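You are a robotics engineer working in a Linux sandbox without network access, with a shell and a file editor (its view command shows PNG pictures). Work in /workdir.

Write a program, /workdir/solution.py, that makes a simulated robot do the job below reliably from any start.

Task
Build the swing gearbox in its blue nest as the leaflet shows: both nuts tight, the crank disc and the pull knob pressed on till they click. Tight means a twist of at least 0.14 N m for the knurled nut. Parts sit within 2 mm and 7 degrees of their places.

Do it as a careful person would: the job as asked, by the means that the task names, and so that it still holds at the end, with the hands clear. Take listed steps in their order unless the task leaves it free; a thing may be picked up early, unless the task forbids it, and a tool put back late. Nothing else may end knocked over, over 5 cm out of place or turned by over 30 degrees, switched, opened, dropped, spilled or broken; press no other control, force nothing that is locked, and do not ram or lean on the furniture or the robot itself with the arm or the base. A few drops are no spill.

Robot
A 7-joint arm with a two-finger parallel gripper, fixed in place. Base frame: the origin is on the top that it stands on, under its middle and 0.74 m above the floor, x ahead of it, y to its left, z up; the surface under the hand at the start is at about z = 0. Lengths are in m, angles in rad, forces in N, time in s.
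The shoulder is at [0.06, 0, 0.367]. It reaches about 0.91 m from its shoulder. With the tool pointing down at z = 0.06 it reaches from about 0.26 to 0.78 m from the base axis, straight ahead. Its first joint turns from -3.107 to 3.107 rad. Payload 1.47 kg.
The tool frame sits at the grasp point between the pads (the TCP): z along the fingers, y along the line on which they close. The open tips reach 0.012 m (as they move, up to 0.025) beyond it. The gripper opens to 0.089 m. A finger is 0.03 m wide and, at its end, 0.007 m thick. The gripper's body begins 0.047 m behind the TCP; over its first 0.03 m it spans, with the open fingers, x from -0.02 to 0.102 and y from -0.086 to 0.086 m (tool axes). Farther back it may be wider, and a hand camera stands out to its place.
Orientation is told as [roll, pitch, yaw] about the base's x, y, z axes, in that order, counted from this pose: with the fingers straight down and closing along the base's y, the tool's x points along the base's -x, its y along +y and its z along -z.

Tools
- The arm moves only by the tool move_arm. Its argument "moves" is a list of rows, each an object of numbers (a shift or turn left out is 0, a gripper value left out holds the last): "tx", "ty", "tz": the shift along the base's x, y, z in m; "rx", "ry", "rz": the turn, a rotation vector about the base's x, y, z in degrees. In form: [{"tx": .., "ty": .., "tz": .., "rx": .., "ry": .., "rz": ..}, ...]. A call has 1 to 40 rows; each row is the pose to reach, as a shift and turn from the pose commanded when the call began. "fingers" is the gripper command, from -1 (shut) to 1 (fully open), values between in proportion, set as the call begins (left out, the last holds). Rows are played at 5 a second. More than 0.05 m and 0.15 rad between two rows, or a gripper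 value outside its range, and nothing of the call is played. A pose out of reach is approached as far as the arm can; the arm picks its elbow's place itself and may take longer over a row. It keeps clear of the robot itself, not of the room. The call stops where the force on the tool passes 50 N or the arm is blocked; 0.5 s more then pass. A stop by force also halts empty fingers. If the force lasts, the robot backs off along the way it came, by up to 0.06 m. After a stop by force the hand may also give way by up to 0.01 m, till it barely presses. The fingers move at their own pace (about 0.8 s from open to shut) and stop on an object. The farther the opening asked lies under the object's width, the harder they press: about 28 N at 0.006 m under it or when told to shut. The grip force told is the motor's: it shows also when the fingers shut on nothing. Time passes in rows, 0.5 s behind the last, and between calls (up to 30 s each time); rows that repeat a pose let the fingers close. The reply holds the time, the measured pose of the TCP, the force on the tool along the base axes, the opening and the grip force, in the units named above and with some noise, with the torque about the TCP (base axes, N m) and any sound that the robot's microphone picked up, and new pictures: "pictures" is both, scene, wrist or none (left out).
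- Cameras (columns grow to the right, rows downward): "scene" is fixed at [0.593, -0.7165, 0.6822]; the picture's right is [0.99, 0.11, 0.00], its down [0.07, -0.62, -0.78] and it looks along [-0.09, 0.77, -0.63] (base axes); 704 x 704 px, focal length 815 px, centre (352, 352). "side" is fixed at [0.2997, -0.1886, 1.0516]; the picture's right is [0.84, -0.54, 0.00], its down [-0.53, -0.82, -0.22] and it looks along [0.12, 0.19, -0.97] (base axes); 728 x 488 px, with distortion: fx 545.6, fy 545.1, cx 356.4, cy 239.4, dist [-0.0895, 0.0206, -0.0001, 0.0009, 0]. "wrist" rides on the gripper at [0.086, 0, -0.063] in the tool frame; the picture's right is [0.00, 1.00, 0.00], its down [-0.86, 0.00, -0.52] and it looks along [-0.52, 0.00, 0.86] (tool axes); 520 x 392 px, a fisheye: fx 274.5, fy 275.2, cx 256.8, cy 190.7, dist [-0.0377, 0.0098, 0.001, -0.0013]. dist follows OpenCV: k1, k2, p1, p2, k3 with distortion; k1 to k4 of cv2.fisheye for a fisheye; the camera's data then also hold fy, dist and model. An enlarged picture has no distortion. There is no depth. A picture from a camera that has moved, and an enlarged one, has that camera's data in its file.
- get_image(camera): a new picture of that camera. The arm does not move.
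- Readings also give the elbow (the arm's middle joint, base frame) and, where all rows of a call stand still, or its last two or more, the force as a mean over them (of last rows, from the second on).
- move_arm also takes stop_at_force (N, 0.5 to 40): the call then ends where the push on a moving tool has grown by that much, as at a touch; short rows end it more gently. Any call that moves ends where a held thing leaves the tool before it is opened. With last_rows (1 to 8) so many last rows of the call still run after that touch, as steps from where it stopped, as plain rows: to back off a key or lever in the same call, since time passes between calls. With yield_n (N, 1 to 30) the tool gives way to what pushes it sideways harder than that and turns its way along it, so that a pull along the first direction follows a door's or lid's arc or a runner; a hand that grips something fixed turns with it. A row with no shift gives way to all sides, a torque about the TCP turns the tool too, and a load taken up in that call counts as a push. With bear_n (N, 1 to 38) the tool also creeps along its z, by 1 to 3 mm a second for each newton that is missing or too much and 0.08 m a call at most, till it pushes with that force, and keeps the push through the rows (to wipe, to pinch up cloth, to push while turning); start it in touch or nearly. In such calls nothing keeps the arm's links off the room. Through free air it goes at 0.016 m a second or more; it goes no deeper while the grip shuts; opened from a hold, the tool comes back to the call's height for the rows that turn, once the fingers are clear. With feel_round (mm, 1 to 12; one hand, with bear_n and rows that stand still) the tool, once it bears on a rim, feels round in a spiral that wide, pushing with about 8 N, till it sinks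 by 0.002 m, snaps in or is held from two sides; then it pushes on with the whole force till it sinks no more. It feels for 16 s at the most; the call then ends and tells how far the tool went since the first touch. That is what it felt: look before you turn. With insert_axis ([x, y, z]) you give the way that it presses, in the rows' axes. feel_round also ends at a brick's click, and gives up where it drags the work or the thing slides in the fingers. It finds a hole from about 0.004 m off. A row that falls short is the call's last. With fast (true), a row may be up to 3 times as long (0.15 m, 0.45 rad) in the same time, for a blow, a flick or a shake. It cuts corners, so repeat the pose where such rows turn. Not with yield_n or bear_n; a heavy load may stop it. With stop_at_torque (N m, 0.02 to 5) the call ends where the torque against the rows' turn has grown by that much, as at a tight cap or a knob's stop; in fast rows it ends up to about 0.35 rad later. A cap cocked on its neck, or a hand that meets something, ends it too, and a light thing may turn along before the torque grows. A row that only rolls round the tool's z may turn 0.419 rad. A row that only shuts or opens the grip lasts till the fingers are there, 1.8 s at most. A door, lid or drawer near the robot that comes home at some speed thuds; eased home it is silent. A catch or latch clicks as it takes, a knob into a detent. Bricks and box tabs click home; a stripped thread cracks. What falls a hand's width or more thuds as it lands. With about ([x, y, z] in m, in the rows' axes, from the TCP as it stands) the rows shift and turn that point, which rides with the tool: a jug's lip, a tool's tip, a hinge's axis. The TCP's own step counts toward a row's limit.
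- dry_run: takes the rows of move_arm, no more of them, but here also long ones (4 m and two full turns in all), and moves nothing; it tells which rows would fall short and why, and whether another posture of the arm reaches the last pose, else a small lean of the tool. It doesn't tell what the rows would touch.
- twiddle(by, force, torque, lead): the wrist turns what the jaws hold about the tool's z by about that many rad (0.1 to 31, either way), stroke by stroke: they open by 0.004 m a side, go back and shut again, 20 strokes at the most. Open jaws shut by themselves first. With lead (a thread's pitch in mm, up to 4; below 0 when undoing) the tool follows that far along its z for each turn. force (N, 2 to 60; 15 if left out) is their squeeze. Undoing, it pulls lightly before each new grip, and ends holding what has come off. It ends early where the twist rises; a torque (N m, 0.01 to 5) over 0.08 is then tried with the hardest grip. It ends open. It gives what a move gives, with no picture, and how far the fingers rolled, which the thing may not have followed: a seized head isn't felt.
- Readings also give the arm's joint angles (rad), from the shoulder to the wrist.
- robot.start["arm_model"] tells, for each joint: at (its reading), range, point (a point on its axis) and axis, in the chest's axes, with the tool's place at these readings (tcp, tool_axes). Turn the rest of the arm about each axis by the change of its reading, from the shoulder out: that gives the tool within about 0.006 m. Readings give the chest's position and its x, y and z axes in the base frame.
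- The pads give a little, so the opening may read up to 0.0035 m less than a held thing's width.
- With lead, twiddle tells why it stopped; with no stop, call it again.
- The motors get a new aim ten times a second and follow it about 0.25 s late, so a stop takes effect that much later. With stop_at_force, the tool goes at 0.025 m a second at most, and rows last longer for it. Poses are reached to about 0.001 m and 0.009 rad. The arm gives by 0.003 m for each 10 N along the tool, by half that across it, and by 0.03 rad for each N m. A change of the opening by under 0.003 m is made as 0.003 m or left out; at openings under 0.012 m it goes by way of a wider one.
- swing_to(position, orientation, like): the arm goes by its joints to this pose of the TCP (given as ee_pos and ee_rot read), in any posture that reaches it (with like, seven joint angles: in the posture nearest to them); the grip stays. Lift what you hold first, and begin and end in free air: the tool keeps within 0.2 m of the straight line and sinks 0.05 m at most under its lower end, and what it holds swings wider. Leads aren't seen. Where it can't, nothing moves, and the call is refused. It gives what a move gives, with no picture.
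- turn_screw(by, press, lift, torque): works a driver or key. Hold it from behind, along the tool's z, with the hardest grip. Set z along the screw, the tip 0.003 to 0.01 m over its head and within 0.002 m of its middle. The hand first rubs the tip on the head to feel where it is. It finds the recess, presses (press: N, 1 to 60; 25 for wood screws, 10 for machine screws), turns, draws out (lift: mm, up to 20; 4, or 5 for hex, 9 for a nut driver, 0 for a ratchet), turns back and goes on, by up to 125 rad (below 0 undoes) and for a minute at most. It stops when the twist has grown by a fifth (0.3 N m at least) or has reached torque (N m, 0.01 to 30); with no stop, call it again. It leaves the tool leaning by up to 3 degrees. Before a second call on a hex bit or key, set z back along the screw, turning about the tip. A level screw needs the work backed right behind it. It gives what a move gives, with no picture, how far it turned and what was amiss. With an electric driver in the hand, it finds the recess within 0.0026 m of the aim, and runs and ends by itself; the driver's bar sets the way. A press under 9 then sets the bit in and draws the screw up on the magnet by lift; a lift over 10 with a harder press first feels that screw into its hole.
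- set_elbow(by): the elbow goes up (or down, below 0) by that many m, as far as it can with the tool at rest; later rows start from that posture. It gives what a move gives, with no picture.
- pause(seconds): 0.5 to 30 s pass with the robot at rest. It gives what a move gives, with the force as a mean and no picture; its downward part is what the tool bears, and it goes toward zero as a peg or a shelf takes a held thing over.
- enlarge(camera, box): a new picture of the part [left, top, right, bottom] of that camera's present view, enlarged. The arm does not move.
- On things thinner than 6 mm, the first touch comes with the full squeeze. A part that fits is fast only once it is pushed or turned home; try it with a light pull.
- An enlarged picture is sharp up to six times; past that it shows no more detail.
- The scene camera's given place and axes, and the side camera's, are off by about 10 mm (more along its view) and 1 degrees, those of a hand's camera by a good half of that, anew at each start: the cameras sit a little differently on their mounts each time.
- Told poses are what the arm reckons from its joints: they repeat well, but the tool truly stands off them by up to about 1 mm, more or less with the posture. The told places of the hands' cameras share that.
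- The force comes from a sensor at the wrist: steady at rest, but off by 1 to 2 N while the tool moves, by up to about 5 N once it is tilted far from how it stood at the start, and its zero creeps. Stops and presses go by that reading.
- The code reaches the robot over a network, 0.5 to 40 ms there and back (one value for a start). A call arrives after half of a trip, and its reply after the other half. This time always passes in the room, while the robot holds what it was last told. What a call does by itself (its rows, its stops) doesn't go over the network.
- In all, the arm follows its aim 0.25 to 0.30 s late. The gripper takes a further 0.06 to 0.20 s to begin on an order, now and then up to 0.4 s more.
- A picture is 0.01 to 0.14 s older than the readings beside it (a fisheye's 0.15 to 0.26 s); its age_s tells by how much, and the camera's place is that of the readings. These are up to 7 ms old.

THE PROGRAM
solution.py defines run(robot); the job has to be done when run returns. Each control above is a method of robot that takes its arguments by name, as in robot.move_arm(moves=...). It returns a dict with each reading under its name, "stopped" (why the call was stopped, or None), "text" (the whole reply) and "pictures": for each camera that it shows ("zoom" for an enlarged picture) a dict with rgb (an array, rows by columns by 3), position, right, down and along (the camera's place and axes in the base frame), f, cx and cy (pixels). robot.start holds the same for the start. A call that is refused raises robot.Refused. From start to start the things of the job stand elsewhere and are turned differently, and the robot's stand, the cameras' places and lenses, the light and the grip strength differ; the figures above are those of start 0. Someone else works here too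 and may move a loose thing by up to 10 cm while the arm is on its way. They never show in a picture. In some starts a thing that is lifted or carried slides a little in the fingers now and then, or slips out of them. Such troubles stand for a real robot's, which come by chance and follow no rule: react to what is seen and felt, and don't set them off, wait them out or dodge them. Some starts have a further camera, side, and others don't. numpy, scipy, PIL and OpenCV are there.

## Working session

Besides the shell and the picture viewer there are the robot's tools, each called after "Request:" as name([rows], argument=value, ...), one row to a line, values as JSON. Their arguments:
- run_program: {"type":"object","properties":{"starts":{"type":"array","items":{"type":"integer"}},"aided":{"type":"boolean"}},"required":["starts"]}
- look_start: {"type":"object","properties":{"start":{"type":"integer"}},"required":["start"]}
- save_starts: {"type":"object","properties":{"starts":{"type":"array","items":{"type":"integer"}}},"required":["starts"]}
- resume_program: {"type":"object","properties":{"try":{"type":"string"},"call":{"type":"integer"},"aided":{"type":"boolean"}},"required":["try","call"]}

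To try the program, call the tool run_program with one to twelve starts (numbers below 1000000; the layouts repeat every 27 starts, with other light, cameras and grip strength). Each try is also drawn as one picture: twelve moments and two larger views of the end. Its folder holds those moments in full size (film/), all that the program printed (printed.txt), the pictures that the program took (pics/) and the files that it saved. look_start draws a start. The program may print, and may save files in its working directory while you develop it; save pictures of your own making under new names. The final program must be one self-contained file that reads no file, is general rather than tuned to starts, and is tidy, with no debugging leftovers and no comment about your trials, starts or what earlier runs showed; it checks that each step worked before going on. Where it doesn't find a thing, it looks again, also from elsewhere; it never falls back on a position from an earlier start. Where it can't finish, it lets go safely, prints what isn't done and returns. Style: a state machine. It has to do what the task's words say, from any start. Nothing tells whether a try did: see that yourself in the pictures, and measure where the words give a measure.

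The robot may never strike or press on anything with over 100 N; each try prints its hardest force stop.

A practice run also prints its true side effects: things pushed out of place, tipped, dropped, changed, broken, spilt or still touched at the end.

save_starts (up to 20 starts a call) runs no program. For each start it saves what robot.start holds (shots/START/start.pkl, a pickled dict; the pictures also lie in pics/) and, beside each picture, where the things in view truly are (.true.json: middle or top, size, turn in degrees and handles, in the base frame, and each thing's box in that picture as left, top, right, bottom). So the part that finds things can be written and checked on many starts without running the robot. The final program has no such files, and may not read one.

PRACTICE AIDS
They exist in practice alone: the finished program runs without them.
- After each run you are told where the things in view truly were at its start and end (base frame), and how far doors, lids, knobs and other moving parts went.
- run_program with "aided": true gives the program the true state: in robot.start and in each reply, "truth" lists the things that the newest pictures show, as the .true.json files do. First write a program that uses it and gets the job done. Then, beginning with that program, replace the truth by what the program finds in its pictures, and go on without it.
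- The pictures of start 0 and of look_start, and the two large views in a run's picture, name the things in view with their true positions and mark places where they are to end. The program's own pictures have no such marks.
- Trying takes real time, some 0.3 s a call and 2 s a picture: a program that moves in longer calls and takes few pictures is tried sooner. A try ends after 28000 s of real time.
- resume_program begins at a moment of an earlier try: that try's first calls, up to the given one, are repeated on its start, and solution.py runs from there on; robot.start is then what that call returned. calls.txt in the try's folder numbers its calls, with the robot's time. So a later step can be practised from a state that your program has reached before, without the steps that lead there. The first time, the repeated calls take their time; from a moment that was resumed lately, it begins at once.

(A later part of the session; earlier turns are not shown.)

```bash
cd /workdir && cat src/e_eyes.py src/f_bench.py src/g_plan.py
```

```text
# ---------------------------------------------------------------- the cameras

class Eyes:
    """Takes pictures, and brings the hand's camera to where it sees a point."""

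    def __init__(self, robot, arm):
        self.robot, self.arm = robot, arm
        self.first = {name: View(picture) for name, picture in robot.start['pictures'].items()}
        self.lens = self.first['wrist']
        self.mount = inverse(arm.tool) @ self.lens.told     # the hand's camera in the tool's frame, as told
        self.trim = pose()                                  # and how it really sits against that
        self.on_hand(self.lens)
        self.trim_by_fingers([self.lens])

    def on_hand(self, view):
        view.eye = view.told @ self.trim
        view.tool, view.opening = view.told @ inverse(self.mount), self.arm.opening
        view.hand = [Body(hand_shape(view.opening), view.tool)]
        return view

    def picture(self, camera='wrist'):
        if camera != 'wrist':
            return View(self.robot.get_image(camera=camera)['pictures'][camera], self.first[camera].mat)
        self.arm.rest()
        return self.on_hand(View(self.robot.get_image(camera=camera)['pictures'][camera], self.lens.mat))

    def close_up(self, point, radius):
        """An enlarged picture, by the hand's camera, of a ball round a point."""
        self.arm.rest()
        seen = apply(inverse(self.arm.tool @ self.mount @ self.trim), point)
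        half = np.clip(self.lens.focal[0] * np.arctan(radius / np.linalg.norm(seen)), 44, self.lens.size[1] / 2 - 2)
        middle = np.clip(self.lens.pixels(seen), half, self.lens.size - half)
        reply = self.robot.enlarge(camera='wrist', box=np.r_[middle - half, middle + half].tolist())
        return self.on_hand(View(reply['pictures']['zoom'], self.lens.mat))

    def try_to_see(self, point, distance, angles, facing=None):
        """Brings the camera to that distance from a point, which it sees at one of these angles to the tool.

        The camera looks along facing as nearly as it can. Tells whether there was a way.
        """
        tools, eyes, costs = [], [], []
        for yaw, angle, lean in itertools.product(np.arange(0, 360, 20), angles, (-30, -15, 0, 15, 30, 45)):
            tool = pose(turn=np.cross(outward(point), Z) * lean * DEG) @ flat(0, 0, 0, yaw * DEG) @ DOWN
            sight = tool[:3, :3] @ [-np.sin(angle * DEG), 0, np.cos(angle * DEG)]
            eyes.append(point - distance * sight)
            tools.append(shifted(tool, eyes[-1] - apply(tool, self.mount[:3, 3])))
            costs.append(0.03 * abs(lean) + 10 * max(0, 0.75 + sight[2])
                         + (0 if facing is None else 8 * (1 + unit(tool[:3, 0] * [1, 1, 0]) @ facing)))
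        lines = np.linspace(eyes, np.tile(point, (len(eyes), 1)), 40)[:-5]
        for body in self.arm.furniture + ROBOT:
            costs = np.where(body.distance(lines).min(0) < 12 * MM, np.inf, costs)
        return self.arm.reach_best(tools, costs)

    def go_and_see(self, *where):
        if not self.try_to_see(*where):
            raise Trouble('there is no way to a good view')

    def retrim(self, trim, views):
        self.trim = trim
        for view in views:
            view.eye = view.told @ trim

    def trim_by_fingers(self, views):
        """Finds roughly how the camera sits, from where it sees the fingers."""
        sights = [(copy.copy(view), Body(fingers_shape(view.opening), view.tool)) for view in views]
        for view, _ in sights:
            view.hand = []
        x, _ = fit(lambda x: [(view, view.told @ pose(x[:3], x[3:]), fingers) for view, fingers in sights],
                   np.r_[5 * MM, 5 * MM, 10 * MM, [0.5 * DEG] * 3])
        self.retrim(pose(x[:3], x[3:]), views)

    def trim_by_nest(self, views, nests):
        """Refines how the camera sits so that the nest, as each view has it, is in one place; gives that place."""
        tips = apply(inverse(self.mount), fingers_shape(FULL_OPENING).points[::25])
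        corners, level = NEST.points[::40], flat(*nests[-1][:2, 3], 0, yaw_of(nests[-1]))
        spread = np.r_[[3 * MM] * 3, [0.6 * DEG] * 3, 0.01, 0.01, MM, 0.05, [0.5 * MM] * 3 * len(views)]

        def moved(x):
            return self.trim @ pose(x[:3], x[3:6]), level @ flat(*x[6:10])

        def misfit(u):
            trim, nest = moved(u * spread)
            errors = [self.lens.pixels(apply(inverse(trim), tips)) - self.lens.pixels(apply(inverse(self.trim), tips))]
            for view, seen, drift in zip(views, nests, (u * spread)[10:].reshape(-1, 3)):
                eye = shifted(view.told @ trim, drift)
                errors.append(view.pixels(apply(inverse(eye) @ nest, corners)) - view.project(apply(seen, corners)))
            return np.r_[u, np.vstack(errors).ravel()]

        trim, nest = moved(least_squares(misfit, 0 * spread).x * spread)
        self.retrim(trim, views)
        return nest


# ---------------------------------------------------------------- the bench

def hull_of(mask):
    """The convex hull of a mask's larger patches."""
    points = cv2.findNonZero(cv2.erode(np.uint8(mask), np.ones((5, 5))))
    hull = np.zeros(mask.shape, np.uint8)
    return (hull if points is None else cv2.fillConvexPoly(hull, cv2.convexHull(points), 1)) > 0


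def grown(mask, pixels):
    """A mask, grown (or shrunk, below 0) by so many pixels."""
    if pixels < 0:
        return ~grown(~mask, -pixels)
    return cv2.distanceTransform(np.uint8(~mask), cv2.DIST_L2, 3) <= pixels


def weighed(image, stencil):
    return cv2.filter2D(image, -1, stencil, borderType=cv2.BORDER_REPLICATE)


class Bench:
    """The nest and the racks, what has been built so far, and a map of the loose things round them."""

    CELL = 2 * MM
    CORNER = np.array([-0.6, -0.5])
    LIKENESS = np.float32([0, 0, 0.45, 1])      # of the four layers to the part that is sought

    def __init__(self, nest, plate, furniture):
        self.nest, self.racks, self.furniture = Body(NEST, nest), Body(RACKS, nest), furniture
        self.plate = plate
        self.built = [Body(PLATE, pose())]      # in the plate's frame
        xs, ys = np.meshgrid(*[np.arange(low, -low, self.CELL) for low in self.CORNER])
        self.grid = apply(nest, np.dstack([xs, ys, 0 * xs]))
        self.taken = np.ones(xs.shape, bool)    # cells that have not been seen to be free
        self.gaps = np.zeros(xs.shape)

    def assembly(self, plate=None):
        return [Body(body.shape, (self.plate if plate is None else plate) @ body.pose) for body in self.built]

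    def fixtures(self):
        return [self.nest, self.racks, *self.assembly()]

    def surface(self, points):
        """The height of what a part would rest on under these points; thin pins do not count."""
        heights = np.arange(0.5, 40) * MM
        columns = (np.asarray(points) * [1, 1, 0])[..., None, None, :] + np.outer(heights, Z)
        columns = columns + np.array([X, -X, Y, -Y])[:, None] * 2.6 * MM
        solid = np.any([body.distance(columns) < 0 for body in self.fixtures()], 0)
        return np.where(solid, heights + 0.5 * MM, 0).max(-1).min(-1)

    def settled(self, body):
        """The body as it would come to rest from there, tipping over any edge under it."""
        points = body.points[::3]
        arms = points - body.middle
        best = linprog([1, 0, 0], -np.c_[np.ones(len(arms)), arms[:, 1], -arms[:, 0]],
                       points[:, 2] - self.surface(points), bounds=[(None, None), (-0.45, 0.45), (-0.45, 0.45)]).x
        return Body(body.shape, shifted(turned(body.pose, np.r_[best[1:], 0], body.middle), best[0] * Z))

    def sunk(self, body):
        """How deep a body reaches into what is under it; below 0 if it floats."""
        points = body.points[::3]
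        return np.max(self.surface(points) - points[:, 2])

    def rested(self, body, view):
        """The body, moved along the line of sight till it just touches what is under it."""
        sight, lack = body.middle - view.eye[:3, 3], self.sunk(body)
        return Body(body.shape, shifted(body.pose, sight / sight[2] * lack)) if abs(lack) < 8 * MM else body

    def layers(self, view, kind):
        """For each pixel: 0 hidden, 1 background, 2 some loose thing, 3 a loose thing of this kind's colour."""
        colour = kind.colour
        twins = [Body(b.shape, self.plate @ b.pose) for b in (LABEL, *self.built) if b.shape in (LABEL.shape, kind.shape)]
        background = view.mask('mat') | (view.mask('blue') & ~view.clear([self.nest]))
        background |= view.mask('cream') & ~view.clear([self.racks])
        free = view.clear(ROBOT + self.furniture[:1]) & hull_of(background)
        free &= view.clear(self.assembly()) | (view.mask(colour) & view.clear(twins) & (colour in ('yellow', 'red', 'black')))
        return np.uint8(free) * (1 + ~background + (~background & view.mask(colour)))

    def note(self, view, part=None):
        """Brings the map up to date with a view; the part that is about to be taken is left out."""
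        layers = self.layers(view, COVER_KIND)
        known = ~view.clear(self.fixtures())
        if part is not None:
            known |= grown(view.outline(part), 3 * MM * view.scale(part.middle))
        layers[known & view.clear()] = 1
        seen = view.sample(layers, self.grid + 3 * MM * Z)
        loose = cv2.morphologyEx(np.uint8(seen > 1), cv2.MORPH_OPEN, np.ones((3, 3)))
        self.taken = np.where(seen > 0, loose > 0, self.taken)
        self.gaps = (cv2.distanceTransform(np.uint8(~self.taken), cv2.DIST_L2, 5) - 0.5) * self.CELL

    def distance(self, points):
        """The distance from points to the loose things on the map."""
        cells = np.rint((apply(inverse(self.nest.pose), points)[..., :2] - self.CORNER) / self.CELL).astype(int)
        column, row = np.moveaxis(np.clip(cells, 0, np.array(self.gaps.shape[::-1]) - 1), -1, 0)
        return np.maximum(self.gaps[row, column], points[..., 2] - Arm.CLUTTER + 3 * MM)

    def stencils(self, outline):
        """For each turn of an outline on the grid: the turn, its inside and a band round it."""
        half = int(np.linalg.norm(outline) * MM / 2 / self.CELL) + 6
        u, v = np.meshgrid(*[np.arange(-half, half + 1) * self.CELL / MM] * 2)
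        for yaw in np.arange(0, np.pi, 10 * DEG if len(outline) > 1 else np.pi):
            a, b = u * np.cos(yaw) + v * np.sin(yaw), v * np.cos(yaw) - u * np.sin(yaw)
            out = np.hypot(a, b) - outline[0] / 2
            if len(outline) > 1:
                out = np.maximum(np.abs(a) - outline[0] / 2, np.abs(b) - outline[1] / 2)
            yield yaw, *[np.float32(mask / mask.sum()) for mask in (out < -0.5, (out > 2.5) & (out < 9))]

    def leads(self, kind, views, least=0.45):
        """The places where these views show something like a part of this kind, best first."""
        layers = np.array([view.sample(self.layers(view, kind), self.grid + kind.face * MM * Z) for view in views])
        count = (layers > 0).sum(0)
        like = np.float32(self.LIKENESS[layers].sum(0) / np.maximum(count, 1))
        inner, outer = np.where(count, like, np.float32(0.2)), np.where(count, like, np.float32(0.3))
        yaws, scores = zip(*[(yaw, weighed(inner, inside) - weighed(outer, band))
                             for yaw, inside, band in self.stencils(kind.outline)])
        score, turn, found = np.max(scores, 0), np.argmax(scores, 0), []
        while len(found) < 4 and score.max() > least:
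            cell = np.unravel_index(score.argmax(), score.shape)
            point = self.grid[cell]
            found.append(flat(*point[:2], self.surface(point), yaw_of(self.nest.pose) + yaws[turn[cell]]))
            score[np.linalg.norm(self.grid - point, axis=2) < 0.8 * kind.outline[0] * MM] = 0
        return found

    def likeness(self, kind, body, view):
        """How well the body's outline in a view is filled with its colour and set off from what is round it."""
        layers, outline = self.layers(view, kind), view.outline(body)
        pixels = MM * view.scale(body.middle)
        inside, band = grown(outline, -0.5 * pixels), grown(outline, 3.5 * pixels) & ~grown(outline, pixels)
        values = np.where(layers, self.LIKENESS[layers], 0.5)
        return values[inside].mean() - values[band].mean() if inside.any() and band.any() else 0.0

    def identify(self, kind, place, views):
        """The part, in the pose that best explains what the views show at a place; or None."""
        def tried(body, shift, rise, tilt, handicap):
            yaw = 5 * DEG if kind.mark or angle_between(body.pose[:3, 2], Z) > 20 * DEG else 0
            body, support = fit_body(by_mark(kind, body, views), pictures, np.array([shift, shift, rise]) * MM,
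                                     (tilt * DEG, tilt * DEG, yaw), self.fixtures())
            likeness = min(self.likeness(kind, body, view) for view in views)
            handicap += 0.03 * np.clip(self.sunk(body) / MM - 2, 0, 6)
            return support + likeness - handicap, support, likeness, body

        pictures = [view.silhouette(self.layers(view, kind) == 3) if kind.shiny else view for view in views]
        trials = [tried(kind.lying(place), 2.5, 0.7, 0.2, 0)]
        settled = self.settled(trials[0][-1])
        if kind.tilt(settled.pose) > 2 * DEG or gap_between(settled.pose, trials[0][-1].pose) > 2.5 * MM:
            trials.append(tried(settled, 1.5, 1.5, 3, 0))
        trials.append(tried(max(trials, key=lambda trial: trial[0])[-1], 2.5, 3, 7, 0.26 / len(views)))
        if max(trial[0] for trial in trials) < 1.15:
            trials += [tried(kind.lying(place @ spin, tilt), 3, 1, 2, 0.1)
                       for tilt in kind.falls for spin in SPINS[::36 if tilt == 180 else 2]]
        _, support, likeness, body = max(trials, key=lambda trial: trial[0])
        debug('identify', kind.name, [np.round(t[1:3], 2).tolist() for t in trials[:3]], len(trials), round(support, 2), round(likeness, 2), body.middle, round(kind.tilt(body.pose) / DEG))
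        if support + likeness < 0.9 or likeness < 0.45:
            return None
        return by_mark(kind, body if len(views) > 1 else self.rested(body, views[0]), views)

    def sight(self, view, blockers=()):
        """The poses of the plate and the nest as this view has them; notes how the plate now lies in the nest."""
        def moved(x):
            return shifted(turned(pose(), x[3:6], self.nest.middle), x[:3]), self.plate @ flat(x[6], x[7], 0, x[8])

        def scene(x):
            drift, plate = moved(x)
            return [(view, view.eye, Body(b.shape, drift @ b.pose)) for b in (self.nest, *self.assembly(plate))]

        spread = np.r_[[MM] * 3, [0.15 * DEG] * 3, 0.7 * MM, 0.7 * MM, 0.5 * DEG]
        x, support = fit(scene, spread, [*blockers, self.nest, *self.assembly()])
        debug('sight', round(support, 2), np.round(x / np.r_[[MM] * 3, [DEG] * 3, MM, MM, DEG], 2))
        if support < 0.25:
            raise Trouble('the nest was not seen well')
        drift, self.plate = moved(x)
        return drift @ self.plate, drift @ self.nest.pose


# ---------------------------------------------------------------- choosing poses

@dataclass
class Way:
    """A pose for the hand, the pose in free air that it is reached from, and the arm's posture there."""
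    cost: float
    index: int
    goal: np.ndarray
    before: np.ndarray
    q: np.ndarray


class Planner:
    """Chooses how to take a part and how to put it down, by clearance, reach and uprightness."""

    SLACK = 9 * MM                              # by how much the fingers are wider than a part they pass
    LEAN = 47 * DEG                             # the most that the hand leans
    REGRIP = 9.0                                # the demerit of putting a part down to take it anew
    STROKE = 2.62                               # how far the wrist rolls in a stroke of twiddle

    def __init__(self, arm, bench):
        self.arm, self.bench = arm, bench

    def ways(self, goals, openings, bodies, lean=LEAN, load=None, upward=False):
        """The ways to these poses from free air, along the fingers or straight down, best first."""
        arm, goals = self.arm, np.asarray(goals)
        leans = np.arccos(np.clip(-goals[:, 2, 2], -1, 1))
        index = np.flatnonzero(leans < lean)
        for opening in openings:
            index = index[room(goals[index], opening, [], 0.0) > 0.7 * MM]
        if not len(index):
            return []
        backs = np.tile(Z, (len(index), 1)) if upward else -goals[index, :3, 2]
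        befores = arm.cleared(goals[index], backs, max(openings), load)
        gap = np.min([room(goals[index], opening, bodies) for opening in openings]
                     + [room(goals[index] + share * (befores - goals[index]), max(openings), bodies)
                        for share in (0.2, 0.45)], 0)
        beside = np.min([room(T, max(openings), arm.furniture + ROBOT) for T in (goals[index], befores)], 0)
        costs = 4 * np.maximum(1 - gap / (5 * MM), 0) ** 2 + 4 * np.maximum(1 - beside / 0.025, 0) ** 2
        free = (gap > 0.3 * MM) & (beside > 5 * MM)
        if not free.any():
            return []
        index, befores, costs = index[free], befores[free], costs[free] + 0.05 * leans[index[free]] / DEG
        which, q, strain = arm.chain.postures(goals[index])
        if not len(which):
            return []
        above, more = arm.chain.solve(befores[which], q)
        costs = costs[which] + np.maximum(strain, more)
        costs[np.minimum(arm.arm_room(q), arm.arm_room(above)) < 0.01] = np.inf
        return [Way(costs[i], index[which[i]], goals[index[which[i]]], befores[which[i]], above[i])
                for i in np.argsort(costs) if np.isfinite(costs[i])]

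    def seatings(self, step, tool, width):
        """The ways to seat a part that the tool holds so; one for each of its symmetric turns at the most."""
        bench, kind, screwed = self.bench, step.kind, step.fastening == 'screw'
        if screwed and np.linalg.norm(tool[:2, 3] - tool[:2, 2] * (tool[2, 3] - 8 * MM) / tool[2, 2]) > 2 * MM:
            return []
        goals = shifted(bench.plate @ step.seat, step.landing * MM * Z) @ kind.symmetry @ tool
        ways = self.ways(goals, (width, width + 7 * MM), [bench.nest, *bench.assembly()], (5 if screwed else 25) * DEG,
                         Body(kind.shape, inverse(tool)), upward=True)
        if screwed:
            rolls = np.array([flat(0, 0, 0, a) for a in np.linspace(0, self.STROKE, 10)])
            ways = [way for way in ways if way.q[6] < self.arm.chain.high[6] - self.STROKE - 0.2
                    and room(way.goal @ rolls, width + 8 * MM, self.arm.furniture + ROBOT).min() > 8 * MM]
            for way in ways:
                way.cost += 0.8 * angle_between(way.goal[:3, 2], -Z) / DEG
        return ways

    def pickings(self, step, part, tried):
        """Grips and ways to take a part, best first.

        Those from which it can be seated directly are preferred, and those unlike the grips tried in vain.
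        """
        kind, found = step.kind, []

        def least(grip):
            steep = (grip.pitch > 25 * DEG) * (self.REGRIP + 0.1 * np.clip(grip.pitch - self.LEAN, 0, 30 * DEG) / DEG)
            return grip.cost + steep + sum(3 * (other.width == grip.width) + (other is grip) for other in tried)

        for grip in sorted(kind.grips, key=least):
            if found and least(grip) > 0.8 * min(way.cost for _, way in found):
                break
            ways = self.ways(part.pose @ kind.symmetry @ grip.tool, (grip.width, grip.width + self.SLACK),
                             [*self.bench.fixtures(), self.bench])
            seatings = self.seatings(step, grip.tool, grip.width) if ways else []
            for way in ways:
                onward = [seating.cost + kind.misturn(seating.index, way.index) + 0.3 * effort(way.q, seating.q)
                          for seating in seatings]
                way.cost += least(grip) + min(onward + [self.REGRIP * (grip.pitch <= 25 * DEG)])
                found.append((grip, way))
        return sorted(found, key=lambda item: item[1].cost + 0.3 * effort(self.arm.q, item[1].q))

    def pressings(self, cap, height, opening, spins):
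        """The ways to set the fingertips on the top of a cap; if the hand must lean, it leans across their edge."""
        top = apply(cap.pose, height * Z)
        goals = [turned(flat(*top, yaw_of(cap.pose)) @ spin, np.cross(outward(top), Z) * lean * DEG)
                 @ DOWN @ pose(-fingertip(opening) * Z) for lean in (0, 4, 8, 12) for spin in spins]
        ways = self.ways(goals, (opening,), self.bench.assembly(), upward=True)
        for way in ways:
            way.cost += 20 * abs(way.goal[2, 0])
        return ways

    def set_downs(self, kind, load, width):
        """The ways to put the held part down on a free spot, as nearly upright as the hand can lean."""
        bench, tool = self.bench, self.arm.tool
        upright = min((pose(turn=Y * lean * DEG) @ DOWN for lean in sorted(range(-45, 46), key=abs)),
                      key=lambda T: round(kind.tilt(T @ load.pose) / (1.5 * DEG)))
        height = max(-apply(upright, load.points)[:, 2].min(), MM - room([upright], width, [], 0.0)[0])
        upright = shifted(upright, np.r_[-apply(upright, load.middle)[:2], height])
        spots = bench.grid[::10, ::10].reshape(-1, 3)
        gaps = np.min([body.distance(spots + 3 * MM * Z) for body in [bench, *bench.fixtures()]], 0)
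        gaps = np.min([gaps, *[body.distance(spots + 0.07 * Z) - 0.06 for body in bench.furniture + ROBOT]], 0)
        costs = (np.linalg.norm(spots - tool[:3, 3], axis=1) + 5 * np.maximum(kind.shape.radius + 0.05 - gaps, 0)
                 + 3 * np.maximum(np.abs(np.linalg.norm((spots - SHOULDER)[:, :2], axis=1) - 0.45) - 0.12, 0))
        goals = [pose(spot * [1, 1, 0]) @ spin @ upright for spot in spots[np.argsort(costs)[:8:2]] for spin in SPINS[::2]]
        return self.ways(goals, (width, width + self.SLACK), [*bench.fixtures(), bench], load=load, upward=True)
```

```bash
cd /workdir && cat src/h_job.py; cat dev/wrap.py dev/r3.py dev/cache.py dev/shots.py dev/sub.py; ls dev runs
```

```text
# ---------------------------------------------------------------- the job

class Job:
    """The state machine. Each state is a method that gives the next state, or raises Trouble."""

    PATIENCE = 10                               # so many troubles are borne in one step

    def __init__(self, robot):
        self.robot = robot
        self.arm = Arm(robot)
        self.eyes = Eyes(robot, self.arm)
        self.bench = self.planner = None
        self.steps = list(STEPS)                # what is still to be done
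        self.troubles = 0
        self.overview = []                      # the first wide views of the bench
        self.leads, self.dismissed = [], []     # places to look at for the part, and those that were in vain
        self.emptied = []                       # places that parts have been taken from
        self.tried = []                         # grips that have failed in this step
        self.lookouts = []                      # points to take wide views of when the leads run out
        self.place, self.views = None, []       # where the part was last seen, and the views of it
        self.part = self.grip = self.way = self.goal = self.centred = None
        self.height = 0.0                       # how high the part was last seen to stand above its seat
        self.fastened = False                   # whether the twist on a nut has risen

    @property
    def step(self):
        return self.steps[0]

    @property
    def kind(self):
        return self.step.kind

    def run(self):
        state = self.start
        while state and self.troubles < self.PATIENCE + 3:
            debug('STATE', state.__name__)
            try:
                state = state()
            except (Trouble, self.robot.Refused) as trouble:
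                print(f'{state.__name__}: {trouble}')
                debug('TROUBLE', trouble)
                self.troubles += 1
                state = self.recover if self.troubles < self.PATIENCE else self.give_up
        if self.steps:
            print('Not done:', ', '.join(step.kind.name for step in self.steps))
        else:
            print('The gearbox is built.')

    # -- getting to know the bench

    def start(self):
        arm = self.arm
        arm.line(shifted(arm.aimed, Z * max(0.0, arm.floor + 0.03 - arm.tool[2, 3])), opening=FULL_OPENING)
        self.place = find_nest(self.eyes.first.values())
        return self.search_nest if self.place is None else self.survey

    def search_nest(self):
        """Looks for the nest from high up, each time from elsewhere."""
        bearing = (0, 55, -55)[self.troubles % 3] * DEG
        self.eyes.go_and_see(apply(flat(SHOULDER[0], 0, 0, bearing), 0.45 * X), 0.42, (10, 20))
        self.place = find_nest([self.eyes.picture(camera) for camera in self.eyes.first])
        if self.place is None:
            raise Trouble('the nest was not seen')
        return self.survey

    def survey(self):
        """Measures the nest and its plate, the leaflet behind them, and how the hand's camera sits."""
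        arm, eyes, nest = self.arm, self.eyes, self.place
        wide, close = [], []
        for side in sorted((nest[:3, 1], -nest[:3, 1]), key=lambda side: side @ arm.tool[:3, 0]):
            eyes.go_and_see(nest[:3, 3], 0.39, (10, 20), side)
            wide.append(eyes.picture())
            nest = find_nest(wide[-1:])
            if nest is None:
                raise Trouble('the nest was not where it had seemed to be')
            close.append(eyes.close_up(nest[:3, 3], 0.115))
        eyes.trim_by_fingers([eyes.lens, *wide])
        eyes.retrim(eyes.trim, close)
        nest = fit_body(Body(NEST, nest), close, (3 * MM, 3 * MM, MM), (0, 0, 2 * DEG))[0].pose
        self.fence_off(wide, nest)

        eyes.go_and_see(apply(nest, PLATE_TOP * MM * Z), 0.18, (30,))
        close.append(eyes.close_up(apply(nest, PLATE_TOP * MM * Z), 0.1))
        eyes.trim_by_fingers([eyes.lens, *wide, close[-1]])
        eyes.retrim(eyes.trim, close)
        nest = eyes.trim_by_nest(close, [fit_body(Body(NEST, nest), [view], np.array([4, 4, 3]) * MM,
                                                  np.array([0.6, 0.6, 2]) * DEG)[0].pose for view in close])
        eyes.retrim(eyes.trim, wide)
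        plate, support = max((fit_body(Body(PLATE, nest @ spin), close, np.array([0.7, 0.7, 0.2]) * MM,
                                       (0, 0, 0.6 * DEG), [Body(NEST, nest)]) for spin in SPINS[::18]),
                             key=lambda result: result[1])
        if support < 0.42:
            raise Trouble('the plate was not seen in the nest')
        nest = min(nest @ SPINS[::18], key=lambda T: twist_between(T, plate.pose))
        debug('survey', round(support, 2), nest[:3, 3], yaw_of(nest) / DEG, apply(inverse(nest), plate.pose[:3, 3]) / MM, eyes.trim[:3, 3] / MM)
        self.fence_off(wide, nest)
        self.bench = Bench(nest, plate.pose, arm.furniture)
        self.planner, self.overview = Planner(arm, self.bench), wide
        for view in wide:
            self.bench.note(view)
        return self.begin_step

    def fence_off(self, views, nest):
        """Finds the leaflet, on either long side of the nest; from then on the hand may go low."""
        for spin in SPINS[::18]:
            leaflet = find_leaflet(views, nest @ spin)
            if leaflet is not None:
                self.arm.furniture = [Body(LEAFLET.shape, leaflet @ LEAFLET.pose), Body(LEAFLET_BACK, leaflet)]
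                self.arm.work, self.arm.floor = [Body(WORKSPACE, shifted(nest, 0.05 * Z))], Arm.CLUTTER
                return
        raise Trouble('the leaflet was not seen')

    def keep_above(self, part):
        """From now on, free air over the gearbox begins above this part."""
        space = self.arm.work[0].pose
        self.arm.work = [Body(WORKSPACE, shifted(space, Z * max(0.0, part.points[:, 2].max() - space[2, 3])))]

    # -- finding a part

    def begin_step(self):
        if not self.steps:
            return self.finish
        debug('STEP', self.kind.name)
        self.troubles, self.tried, self.fastened = 0, [], False
        leads = [lead for lead in self.bench.leads(self.kind, self.overview)
                 if all(gap_between(lead, place) > 0.015 for place in self.emptied)]
        return self.seek(leads[:1], (leads + [self.bench.plate])[0][:3, 3])

    def seek(self, leads, near):
        """Sets out the search: these leads, then wide views of a point, of the nest and of all round it."""
        nest = self.bench.nest.pose
        ring = [apply(nest, (x, y, 0)) for x, y in [(0.3, 0.05), (0.3, -0.2), (0, -0.25), (-0.3, -0.2), (-0.3, 0.05)]]
        self.leads, self.dismissed = leads, []
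        self.lookouts = [(near * [1, 1, 0], None), (nest[:3, 3], nest[:3, 1]), (nest[:3, 3], -nest[:3, 1]),
                         *[(point, None) for point in ring]]
        return self.find

    def look_round(self):
        """Takes the next wide view, for new leads."""
        if not self.lookouts:
            self.troubles += 3
            raise Trouble(f'the {self.kind.name} was not found')
        point, facing = self.lookouts.pop(0)
        if self.eyes.try_to_see(point, 0.33, (10, 20), facing):
            view = self.eyes.picture()
            self.bench.note(view)
            self.leads = [lead for lead in self.bench.leads(self.kind, [view])
                          if all(gap_between(lead, place) > 0.012 for place in self.dismissed)][:2]
        return self.find

    def find(self):
        """Looks closely at the next lead."""
        if not self.leads:
            return self.look_round
        kind, lead = self.kind, self.leads.pop(0)
        self.dismissed.append(lead)
        centre = apply(lead, kind.face * MM * Z)
        if not self.eyes.try_to_see(centre, 0.19, (5, 12)):
            return self.find
        self.views = [self.eyes.close_up(centre, 0.055 + 0.6 * kind.shape.radius)]
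        for self.place in self.bench.leads(kind, self.views, 0.3)[:2]:
            self.part = self.bench.identify(kind, self.place, self.views)
            if self.part is not None:
                self.bench.note(self.views[0], self.part)
                return self.approach
        return self.find

    # -- taking it

    def approach(self):
        """Brings the open hand near the part, and measures the part again from there."""
        arm, kind = self.arm, self.kind
        for self.grip, self.way in self.planner.pickings(self.step, self.part, self.tried)[:6]:
            arm.open_to(self.grip.width + Planner.SLACK)
            if arm.travel(self.way.before, self.way.q):
                break
        else:
            raise Trouble(f'there is no way to take the {kind.name}')
        debug('grip', self.grip.width, round(self.grip.pitch / DEG), round(self.grip.cost, 2), round(self.way.cost, 2), self.way.q)
        self.views.append(self.eyes.close_up(self.part.middle, kind.shape.radius + 0.015))
        self.part = self.bench.identify(kind, self.place, self.views)
        if self.part is None:
            raise Trouble(f'the {kind.name} is no longer where it was')
        self.goal = min(self.part.pose @ kind.symmetry @ self.grip.tool, key=lambda T: twist_between(T, self.way.goal))
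        as_planned = gap_between(self.goal, self.way.goal) < 3.5 * MM and twist_between(self.goal, self.way.goal) < 6 * DEG
        return self.grasp if as_planned or len(self.views) > 3 else self.approach

    def grasp(self):
        """Goes down round the part, pinches it and lifts it."""
        arm, width = self.arm, self.grip.width
        goal = shifted(self.goal, Z * max(0.0, 0.7 * MM - room([self.goal], width, [], 0.0)[0]))
        self.tried.append(self.grip)
        arm.line(shifted(goal, self.way.before[:3, 3] - self.way.goal[:3, 3]))
        if arm.feel_to(goal, 1.5 * MM) and gap_between(arm.tool, goal) > 2 * MM:
            raise Trouble(f'the fingers met something beside the {self.kind.name}')
        if not arm.pinch(width):
            raise Trouble(f'the fingers did not close on the {self.kind.name}')
        held = inverse(arm.tool) @ self.part.pose
        arm.load = Body(self.kind.shape, shifted(held, -Y * apply(held, self.grip.middle)[1]))
        self.emptied.append(self.place)
        arm.rise()
        arm.clicked = False
        self.tried.pop()
        return self.carry

    def carry(self):
        """Brings the part over its seat, or goes on to put it down for a better grip."""
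        self.check_hold()
        self.way = self.arm.take(self.seatings())
        return self.set_down if self.way is None else self.aim

    def check_hold(self):
        if self.arm.dropped():
            raise Trouble(f'the {self.kind.name} slipped out of the fingers')

    def seatings(self):
        ways = self.planner.seatings(self.step, inverse(self.arm.load.pose), self.grip.width)
        for way in ways:
            way.cost += self.kind.misturn(way.index)
        return [way for way in ways if np.isfinite(way.cost)]

    def measure_load(self):
        """Measures how the part lies in the fingers; gives it where it now is."""
        arm = self.arm
        self.check_hold()
        expected = Body(arm.load.shape, arm.tool @ arm.load.pose)
        view = self.eyes.close_up(expected.middle, expected.shape.radius + 0.01)
        self.check_hold()
        expected = Body(arm.load.shape, arm.tool @ arm.load.pose)
        trials = [(*fit_body(expected, [view], np.array(shift) * MM, np.array(turn) * DEG, axes=arm.tool[:3, :3]), handicap)
                  for shift, turn, handicap in [((0.6, 0.3, 0.8), (0.15, 0.8, 1), 0), ((2, 0.3, 4), (0.15, 7, 1), 0.1)]]
        held, support, _ = max(trials, key=lambda trial: trial[1] - trial[2])
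        debug('held', [(round(t[1], 2), np.round(apply(inverse(arm.tool), t[0].middle) / MM - arm.load.middle / MM, 1), np.round(arm.tool[:3, :3].T @ turn_between(expected.pose, t[0].pose) / DEG, 1)) for t in trials])
        arm.load = Body(held.shape, inverse(arm.tool) @ held.pose)
        return held

    def set_down(self):
        """Puts the part down on a free spot, to take it anew."""
        self.troubles += 1
        self.put_down()
        if self.troubles >= self.PATIENCE:
            return self.give_up
        return self.seek([self.place], self.place[:3, 3])

    def put_down(self):
        arm = self.arm
        self.measure_load()
        way = arm.take(self.planner.set_downs(self.kind, arm.load, self.grip.width))
        if way is None:
            raise Trouble(f'there is no free spot for the {self.kind.name}')
        self.check_hold()
        arm.feel_to(shifted(way.goal, 6 * MM * Z), 0.0)
        arm.feel_to(shifted(way.goal, -4 * MM * Z), 6 * MM, 2 * MM)
        self.place = flat(*apply(arm.tool, arm.load.middle)[:2])
        self.let_go(-arm.tool[:3, 2])

    def let_go(self, direction=Z):
        self.arm.release()
        self.arm.rise(direction)

    # -- seating it

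    def landing(self):
        """Where the part comes to rest before it is fastened."""
        return shifted(self.bench.plate @ self.step.seat, self.step.landing * MM * Z)

    def sight(self, blocker):
        centre = apply(self.bench.plate, 0.025 * Z)
        view = self.eyes.close_up(centre, 0.085)
        return view, *self.bench.sight(view, [blocker])

    def aim(self):
        """Measures the held part and its seat with the one camera, and lines them up."""
        arm, step = self.arm, self.step
        held = self.measure_load()
        ways = [way for way in self.seatings() if twist_between(way.goal, arm.tool) < 22 * DEG
                and abs(way.q[4] - arm.q[4]) < 1]
        if not ways:
            return self.set_down
        self.way = min(ways, key=lambda way: way.cost + 0.05 * twist_between(way.goal, arm.tool) / DEG)
        _, plate, nest = self.sight(held)
        self.goal, self.centred = [shifted(T @ step.seat, step.landing * MM * Z) @ self.kind.symmetry[self.way.index]
                                   @ inverse(arm.load.pose) for T in (plate, nest)]
        arm.line(arm.cleared([self.goal], Z, arm.opening, arm.load)[0])
        return self.insert

    def insert(self):
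        """Lowers the part till it bears; if that is too early, it feels round for the way in."""
        arm, step, goal = self.arm, self.step, self.goal
        self.check_hold()
        entry = shifted(goal, (step.entry - step.landing + 2.5) * MM * Z)
        if gap_between(arm.aimed, entry) > 6 * MM and arm.feel_to(entry, 0.0):
            raise Trouble(f'the {self.kind.name} met something above its place')
        if step.centring and not arm.feel_to(shifted(goal, 5 * MM * Z), 0.0, 2 * MM, (3.5, 10)):
            goal = self.centred
            arm.line(shifted(goal, 5 * MM * Z), stop_at_force=10)
        arm.feel_to(shifted(goal, -4 * MM * Z), 5 * MM, 2 * MM, (3.5, 10))
        if not self.is_down(goal):
            arm.stay(3, bear_n=8, feel_round=3, insert_axis=[0, 0, -1])
            if not self.is_down(goal):
                raise Trouble(f'the {self.kind.name} did not go into its place')
        self.keep_above(Body(self.kind.shape, self.landing()))
        if step.fastening == 'screw':
            return self.tighten
        self.let_go()
        return self.check

    def is_down(self, goal):
        """Whether the held part is as low as it is with the tool at the goal; it may have slid in the fingers."""
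        self.check_hold()
        debug('height', round((self.arm.tool[2, 3] - goal[2, 3]) / MM, 1), np.round((self.arm.tool[:2, 3] - goal[:2, 3]) / MM, 1))
        return (self.arm.tool[2, 3] - goal[2, 3] < self.step.slack * MM
                or self.measure_load().pose[2, 3] - self.landing()[2, 3] < (self.step.slack - 0.5) * MM)

    def tighten(self):
        """Runs the nut down its stud till the twist has risen. The hand creeps, so it is often set square again."""
        arm, square, rolled = self.arm, self.arm.tool, 0.0
        travel = np.clip((square @ arm.load.pose)[2, 3] - self.landing()[2, 3], -self.step.landing * MM, 0.0)
        travel += self.step.landing * MM
        arm.load = None
        for _ in range(10):
            reply = arm.read(self.robot.twiddle(by=7.8, force=15, torque=TORQUE, lead=THREAD_PITCH))
            self.fastened = 'torque' in str(reply['stopped'])
            if reply['stopped']:
                break
            rolled += reply['fingers rolled']
            roll = Rotation.from_matrix((inverse(square) @ arm.tool)[:3, :3]).as_rotvec()[2]
            arm.line(shifted(square @ flat(0, 0, 0, roll), -Z * min(travel, rolled / (2 * np.pi) * THREAD_PITCH * MM)))
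        arm.open_to(self.grip.width + 8 * MM)
        arm.rise()
        return self.check

    def regrip(self):
        """Takes hold of a nut that is on its stud but not tight."""
        arm, width = self.arm, self.grip.width
        self.troubles += 2
        arm.open_to(width + 8 * MM)
        way = arm.take(self.planner.seatings(self.step, self.grip.tool, width))
        if way is None or not self.sits():
            return self.check
        goal = shifted(way.goal, self.part.pose[:3, 3] - self.landing()[:3, 3])
        arm.feel_to(goal, 1.5 * MM)
        if gap_between(arm.tool, goal) > 2 * MM or not arm.pinch(width):
            self.let_go()
            return self.check
        arm.load = Body(self.kind.shape, inverse(goal) @ self.part.pose)
        return self.tighten

    def press(self):
        """Presses the cap on from above, ever harder till it clicks. The fingers straddle a crank pin."""
        arm, kind = self.arm, self.kind
        opening, spins = (11 * MM, SPINS[::18]) if kind.mark else (0.0, SPINS)
        height = self.kind.shape.pieces[self.kind.shape.pieces[:, 4] > 5 * MM, 7].max()
        arm.open_to(opening)
        arm.rise()
        way = arm.take(self.planner.pressings(self.part, height, opening, spins))
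        if way is None:
            raise Trouble(f'there is no way to press on the {kind.name}')
        arm.feel_to(shifted(way.goal, -4 * MM * Z), 6 * MM, 2 * MM)
        for force in (12, 24, 38, 38):
            if not arm.clicked:
                arm.stay(10, bear_n=force, insert_axis=[0, 0, -1])
        arm.line(way.before)
        if not arm.clicked:
            self.troubles += 3
        return self.check

    def sits(self):
        """Whether the part is seen in its place."""
        step, kind, bench = self.step, self.kind, self.bench
        try:
            view, plate, _ = self.sight(Body(kind.shape, bench.plate @ step.seat))
        except Trouble:
            return False
        seat = plate @ step.seat
        self.part, support = fit_body(by_mark(kind, Body(kind.shape, seat), [view]), [view], np.array([0.4, 0.4, 2]) * MM,
                                      np.array([1.5, 1.5, 1.5]) * DEG, bench.assembly(plate))
        off = self.part.pose[:3, 3] - seat[:3, 3]
        tilt = angle_between(self.part.pose[:3, 2], seat[:3, 2])
        debug('check', round(support, 2), np.round(off / MM, 1), round(tilt / DEG, 1), self.fastened)
        self.height = off[2]
        return (support > 0.35 and np.linalg.norm(off[:2]) < 1.6 * MM and tilt < 5 * DEG
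                and self.height < (1.2 + step.landing) * MM)

    def check(self):
        """Looks whether the part sits in its place; in doubt, also from other sides."""
        step, kind, bench = self.step, self.kind, self.bench
        centre, (x, y, _) = apply(bench.plate, step.seat[:3, 3]), bench.plate[:3, :3].T
        if not (self.sits() or any(self.eyes.try_to_see(centre, 0.16, (30, 38), side) and self.sits() for side in (y, x, -x))):
            raise Trouble(f'the {kind.name} does not sit in its place')
        self.keep_above(self.part)
        if step.fastening == 'press' and not self.arm.clicked:
            return self.press if self.troubles < self.PATIENCE else self.give_up
        if step.fastening == 'screw' and not (self.fastened and self.height < 1.5 * MM):
            return self.regrip if self.troubles < self.PATIENCE else self.give_up
        bench.built.append(Body(kind.shape, step.seat))
        self.steps.pop(0)
        return self.begin_step

    # -- ending, well or badly

    def recover(self):
        """Gets the hand into free air, and goes on with what it holds or looks for the part again."""
        arm = self.arm
        if self.bench is None:
            return self.search_nest
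        if not self.steps:
            return None
        if arm.load is not None and not arm.dropped():
            arm.rise()
            return self.carry if self.troubles % 3 else self.set_down
        near = apply(arm.tool, fingertip(arm.opening) * Z)
        over_seat = arm.load is not None and np.linalg.norm((arm.tool @ arm.load.pose - self.landing())[:2, 3]) < 0.01
        self.let_go()
        return self.check if over_seat else self.seek([], near)

    def give_up(self):
        """Puts down whatever is held and takes the hand away."""
        if self.arm.load is not None and not self.arm.dropped():
            self.arm.rise()
            self.put_down()
        return self.finish

    def finish(self):
        self.let_go()
        self.arm.line(shifted(self.arm.aimed, 0.06 * Z))
        self.arm.open_to(FULL_OPENING)


def run(robot):
    Job(robot).run()


import pickle, time, traceback
np.set_printoptions(precision=3, suppress=True, linewidth=250)
LOG = open('debug.txt', 'w')
def debug(*a):
    print(*a, file=LOG, flush=True)
class Spy:
    def __init__(s, robot):
        s.r = robot; s.start = robot.start; s.Refused = robot.Refused; s.log = [('start', {}, dict(robot.start))]; s.t0 = time.time(); s.truth = robot.start.get('truth', [])
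    def __getattr__(s, name):
        f = getattr(s.r, name)
        def call(**kw):
            try: r = f(**kw)
            except s.Refused as e:
                debug('  REFUSED', name, e); s.log.append((name, kw, {'refused': str(e)})); raise
            s.log.append((name, kw, dict(r)))
            if 'truth' in r and r.get('pictures'): s.truth = r['truth']
            if 'ee_pos' in r:
                k = {a: (round(b, 3) if isinstance(b, float) else b) for a, b in kw.items() if a not in ('moves', 'position', 'orientation', 'like')}
                x = {a: r[a] for a in ('heard', 'mean force', 'fingers rolled', 'strokes') if a in r and name != 'pause'}
                q = ' dq %.2f' % np.abs(np.array(kw['like']) - r['joint angles']).max() if 'like' in kw else ''
                if name != 'pause' or 'heard' in r: debug(f"  #{len(s.log)-1} {name[:5]}{len(kw.get('moves', [])) or ''} {k or ''} t{r['clock']} w{time.time()-s.t0:.0f} c{time.process_time():.0f} p{r['ee_pos']} r{np.round(r['ee_rot'], 2)} F{r['wrist_force']} o{r['opening']} g{r['gripper_force']} {x or ''}", (r['stopped'] or '')[:110], q)
            else: debug(f"  #{len(s.log)-1} {name}")
            return r
        return call
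    def save(s): pickle.dump(s.log, open('log.pkl', 'wb'))
def run(robot):
    spy = Spy(robot)
    job = None
    try:
        job = Job(spy)
        job.run()
    except Exception:
        traceback.print_exc(); debug(traceback.format_exc())
    spy.save()
    if job and job.bench: pickle.dump((job.eyes.trim, job.bench.nest.pose, job.bench.plate, job.arm.furniture[1].pose), open('cal.pkl', 'wb'))
    print('calls', len(spy.log), 'clock', [r['clock'] for _, _, r in spy.log if 'clock' in r][-1], 'wall', round(time.time() - spy.t0), 'cpu', round(time.process_time()))
from dev.off import *
import os
KN={'steel worm':WORM_KIND,'crank gear':CRANK_KIND,'idler gear':IDLER_KIND,'worm gear':WHITE_KIND,'gearbox cover':COVER_KIND,'knurled nut':NUT_KIND,'pull knob':KNOB_KIND,'crank disc':DISC_KIND}
def setup(p):
    """job with bench, and views; calibration is cached"""
    f=p+'cal.pkl'
    if not os.path.exists(f):
        j,V=calibrated(p); pickle.dump((j.eyes.trim,j.nest.pose,j.plate.pose,j.arm.furniture[1].pose),open(f,'wb'))
    trim,nest,plate,leaf=pickle.load(open(f,'rb'))
    L=loadp(p); j=Job(Replay(L)); j.eyes.retrim(trim,[j.eyes.lens]); V=views(L,j.eyes)
    j.arm.furniture=[Body(LEAFLET.shape,leaf@LEAFLET.pose),Body(LEAFLET_BACK,leaf)]; j.arm.work,j.arm.floor=[Body(WORKSPACE,nest)],Arm.CLUTTER
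    j.bench=Bench(nest,plate,j.arm.furniture); j.overview=[V[0],V[2]]; j.L=L
    return j,V
def setup2(p,allviews=True):
    trim,nest,plate,leaf=pickle.load(open(p+'cal.pkl','rb'))
    L=loadp(p); j=Job(Replay(L)); j.eyes.retrim(trim,[j.eyes.lens])
    j.arm.furniture=[Body(LEAFLET.shape,leaf@LEAFLET.pose),Body(LEAFLET_BACK,leaf)]; j.arm.work,j.arm.floor=[Body(WORKSPACE,nest)],Arm.CLUTTER
    j.bench=Bench(nest,plate,j.arm.furniture); j.L=L; j.planner=Planner(j.arm,j.bench)
    def V(i):
        j.arm.read(next(r for n,k,r in L[i::-1] if 'ee_pos' in r)); n,k,r=L[i]
        v=j.eyes.on_hand(View(next(iter(r['pictures'].values())),j.eyes.lens.mat)); v.truth=r.get('truth'); return v
    j.overview=[V(i) for i in [i for i,(n,k,r) in enumerate(L) if n=='get_image'][:2]]
    for v in j.overview: j.bench.note(v)
    return j,V
def R(s): return sorted(glob.glob(f'/workdir/runs/{s}/'))[-1]
# usage: shots.py run call call ...   -> view/s.png
import sys,pickle,glob,cv2,numpy as np
p=glob.glob(f'/workdir/runs/{sys.argv[1]}')[0]
L=pickle.load(open(p+'/log.pkl','rb'))
P={i:next(iter(r['pictures'].values()))['rgb'] for i,(n,k,r) in enumerate(L) if r.get('pictures') and i}
ids=[]
for a in sys.argv[2:]:
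    if '-' in a: lo,hi=map(int,a.split('-')); ids+=[i for i in P if lo<=i<=hi]
    else: ids.append(min(P,key=lambda i:abs(i-int(a))))
S=500 if len(ids)<=6 else 380; C=3 if len(ids)<=6 else 4
ims=[]
for i in ids:
    im=P[i][:,:,::-1]; k=S/max(im.shape[:2]); im=cv2.resize(im,None,fx=k,fy=k,interpolation=cv2.INTER_AREA); t=np.zeros((S,S,3),np.uint8); t[:im.shape[0],:im.shape[1]]=im[:S,:S]
    cv2.putText(t,str(i),(5,22),0,0.7,(0,0,255),2); ims.append(t)
C=min(C,len(ims))
while len(ims)%C: ims.append(0*ims[0])
cv2.imwrite('/workdir/view/s.png',np.vstack([np.hstack(ims[i:i+C]) for i in range(0,len(ims),C)])); print(ids)
def sub(p,pairs):
    p='/workdir/src/'+p; s=open(p).read()
    for a,b in pairs:
        assert s.count(a)==1,(p,a,s.count(a))
        s=s.replace(a,b)
    open(p,'w').write(s)
dev:
ba0.py
base.py
cache.py
colstat.py
delta007.npy
dims.py
e1.py
e2.py
e3.py
e4.py
layouts.py
lg.py
off.py
pr.sh
r1.py
r2.py
r3.py
r4.py
shots.py
sub.py
t_cal.py
t_dims.py
t_dims2.py
t_dims3.py
t_f.py
t_f2.py
t_id.py
t_id2.py
t_id3.py
t_ik.py
t_l2.py
t_leads.py
t_nest.py
t_ov.py
t_plan.py
t_q.py
t_r.py
t_rack.py
t_rad.py
t_reach.py
t_ref.py
t_ref2.py
t_ref3.py
t_show.py
t_small.py
t_small2.py
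t_strip.py
t_sv.py
t_sw.py
t_tint.py
t_tr.py
trim3.npy
wrap.py

runs:
002_start1
004_start4
005_start3
006_start3
007_start3
008_start23
009_start0
010_start13
010_start2
010_start5
010_start8
011_start30
011_start33
011_start34
011_start35
011_start37
011_start40
011_start41
011_start42
011_start43
011_start45
011_start48
011_start52
012_start0
012_start1
012_start3
013_start56
013_start58
013_start61
013_start62
013_start64
013_start67
013_start68
013_start69
013_start70
013_start73
013_start75
013_start79
014_start62
014_start69
015_start58
015_start61
015_start62
015_start64
015_start67
015_start68
015_start69
015_start75
```

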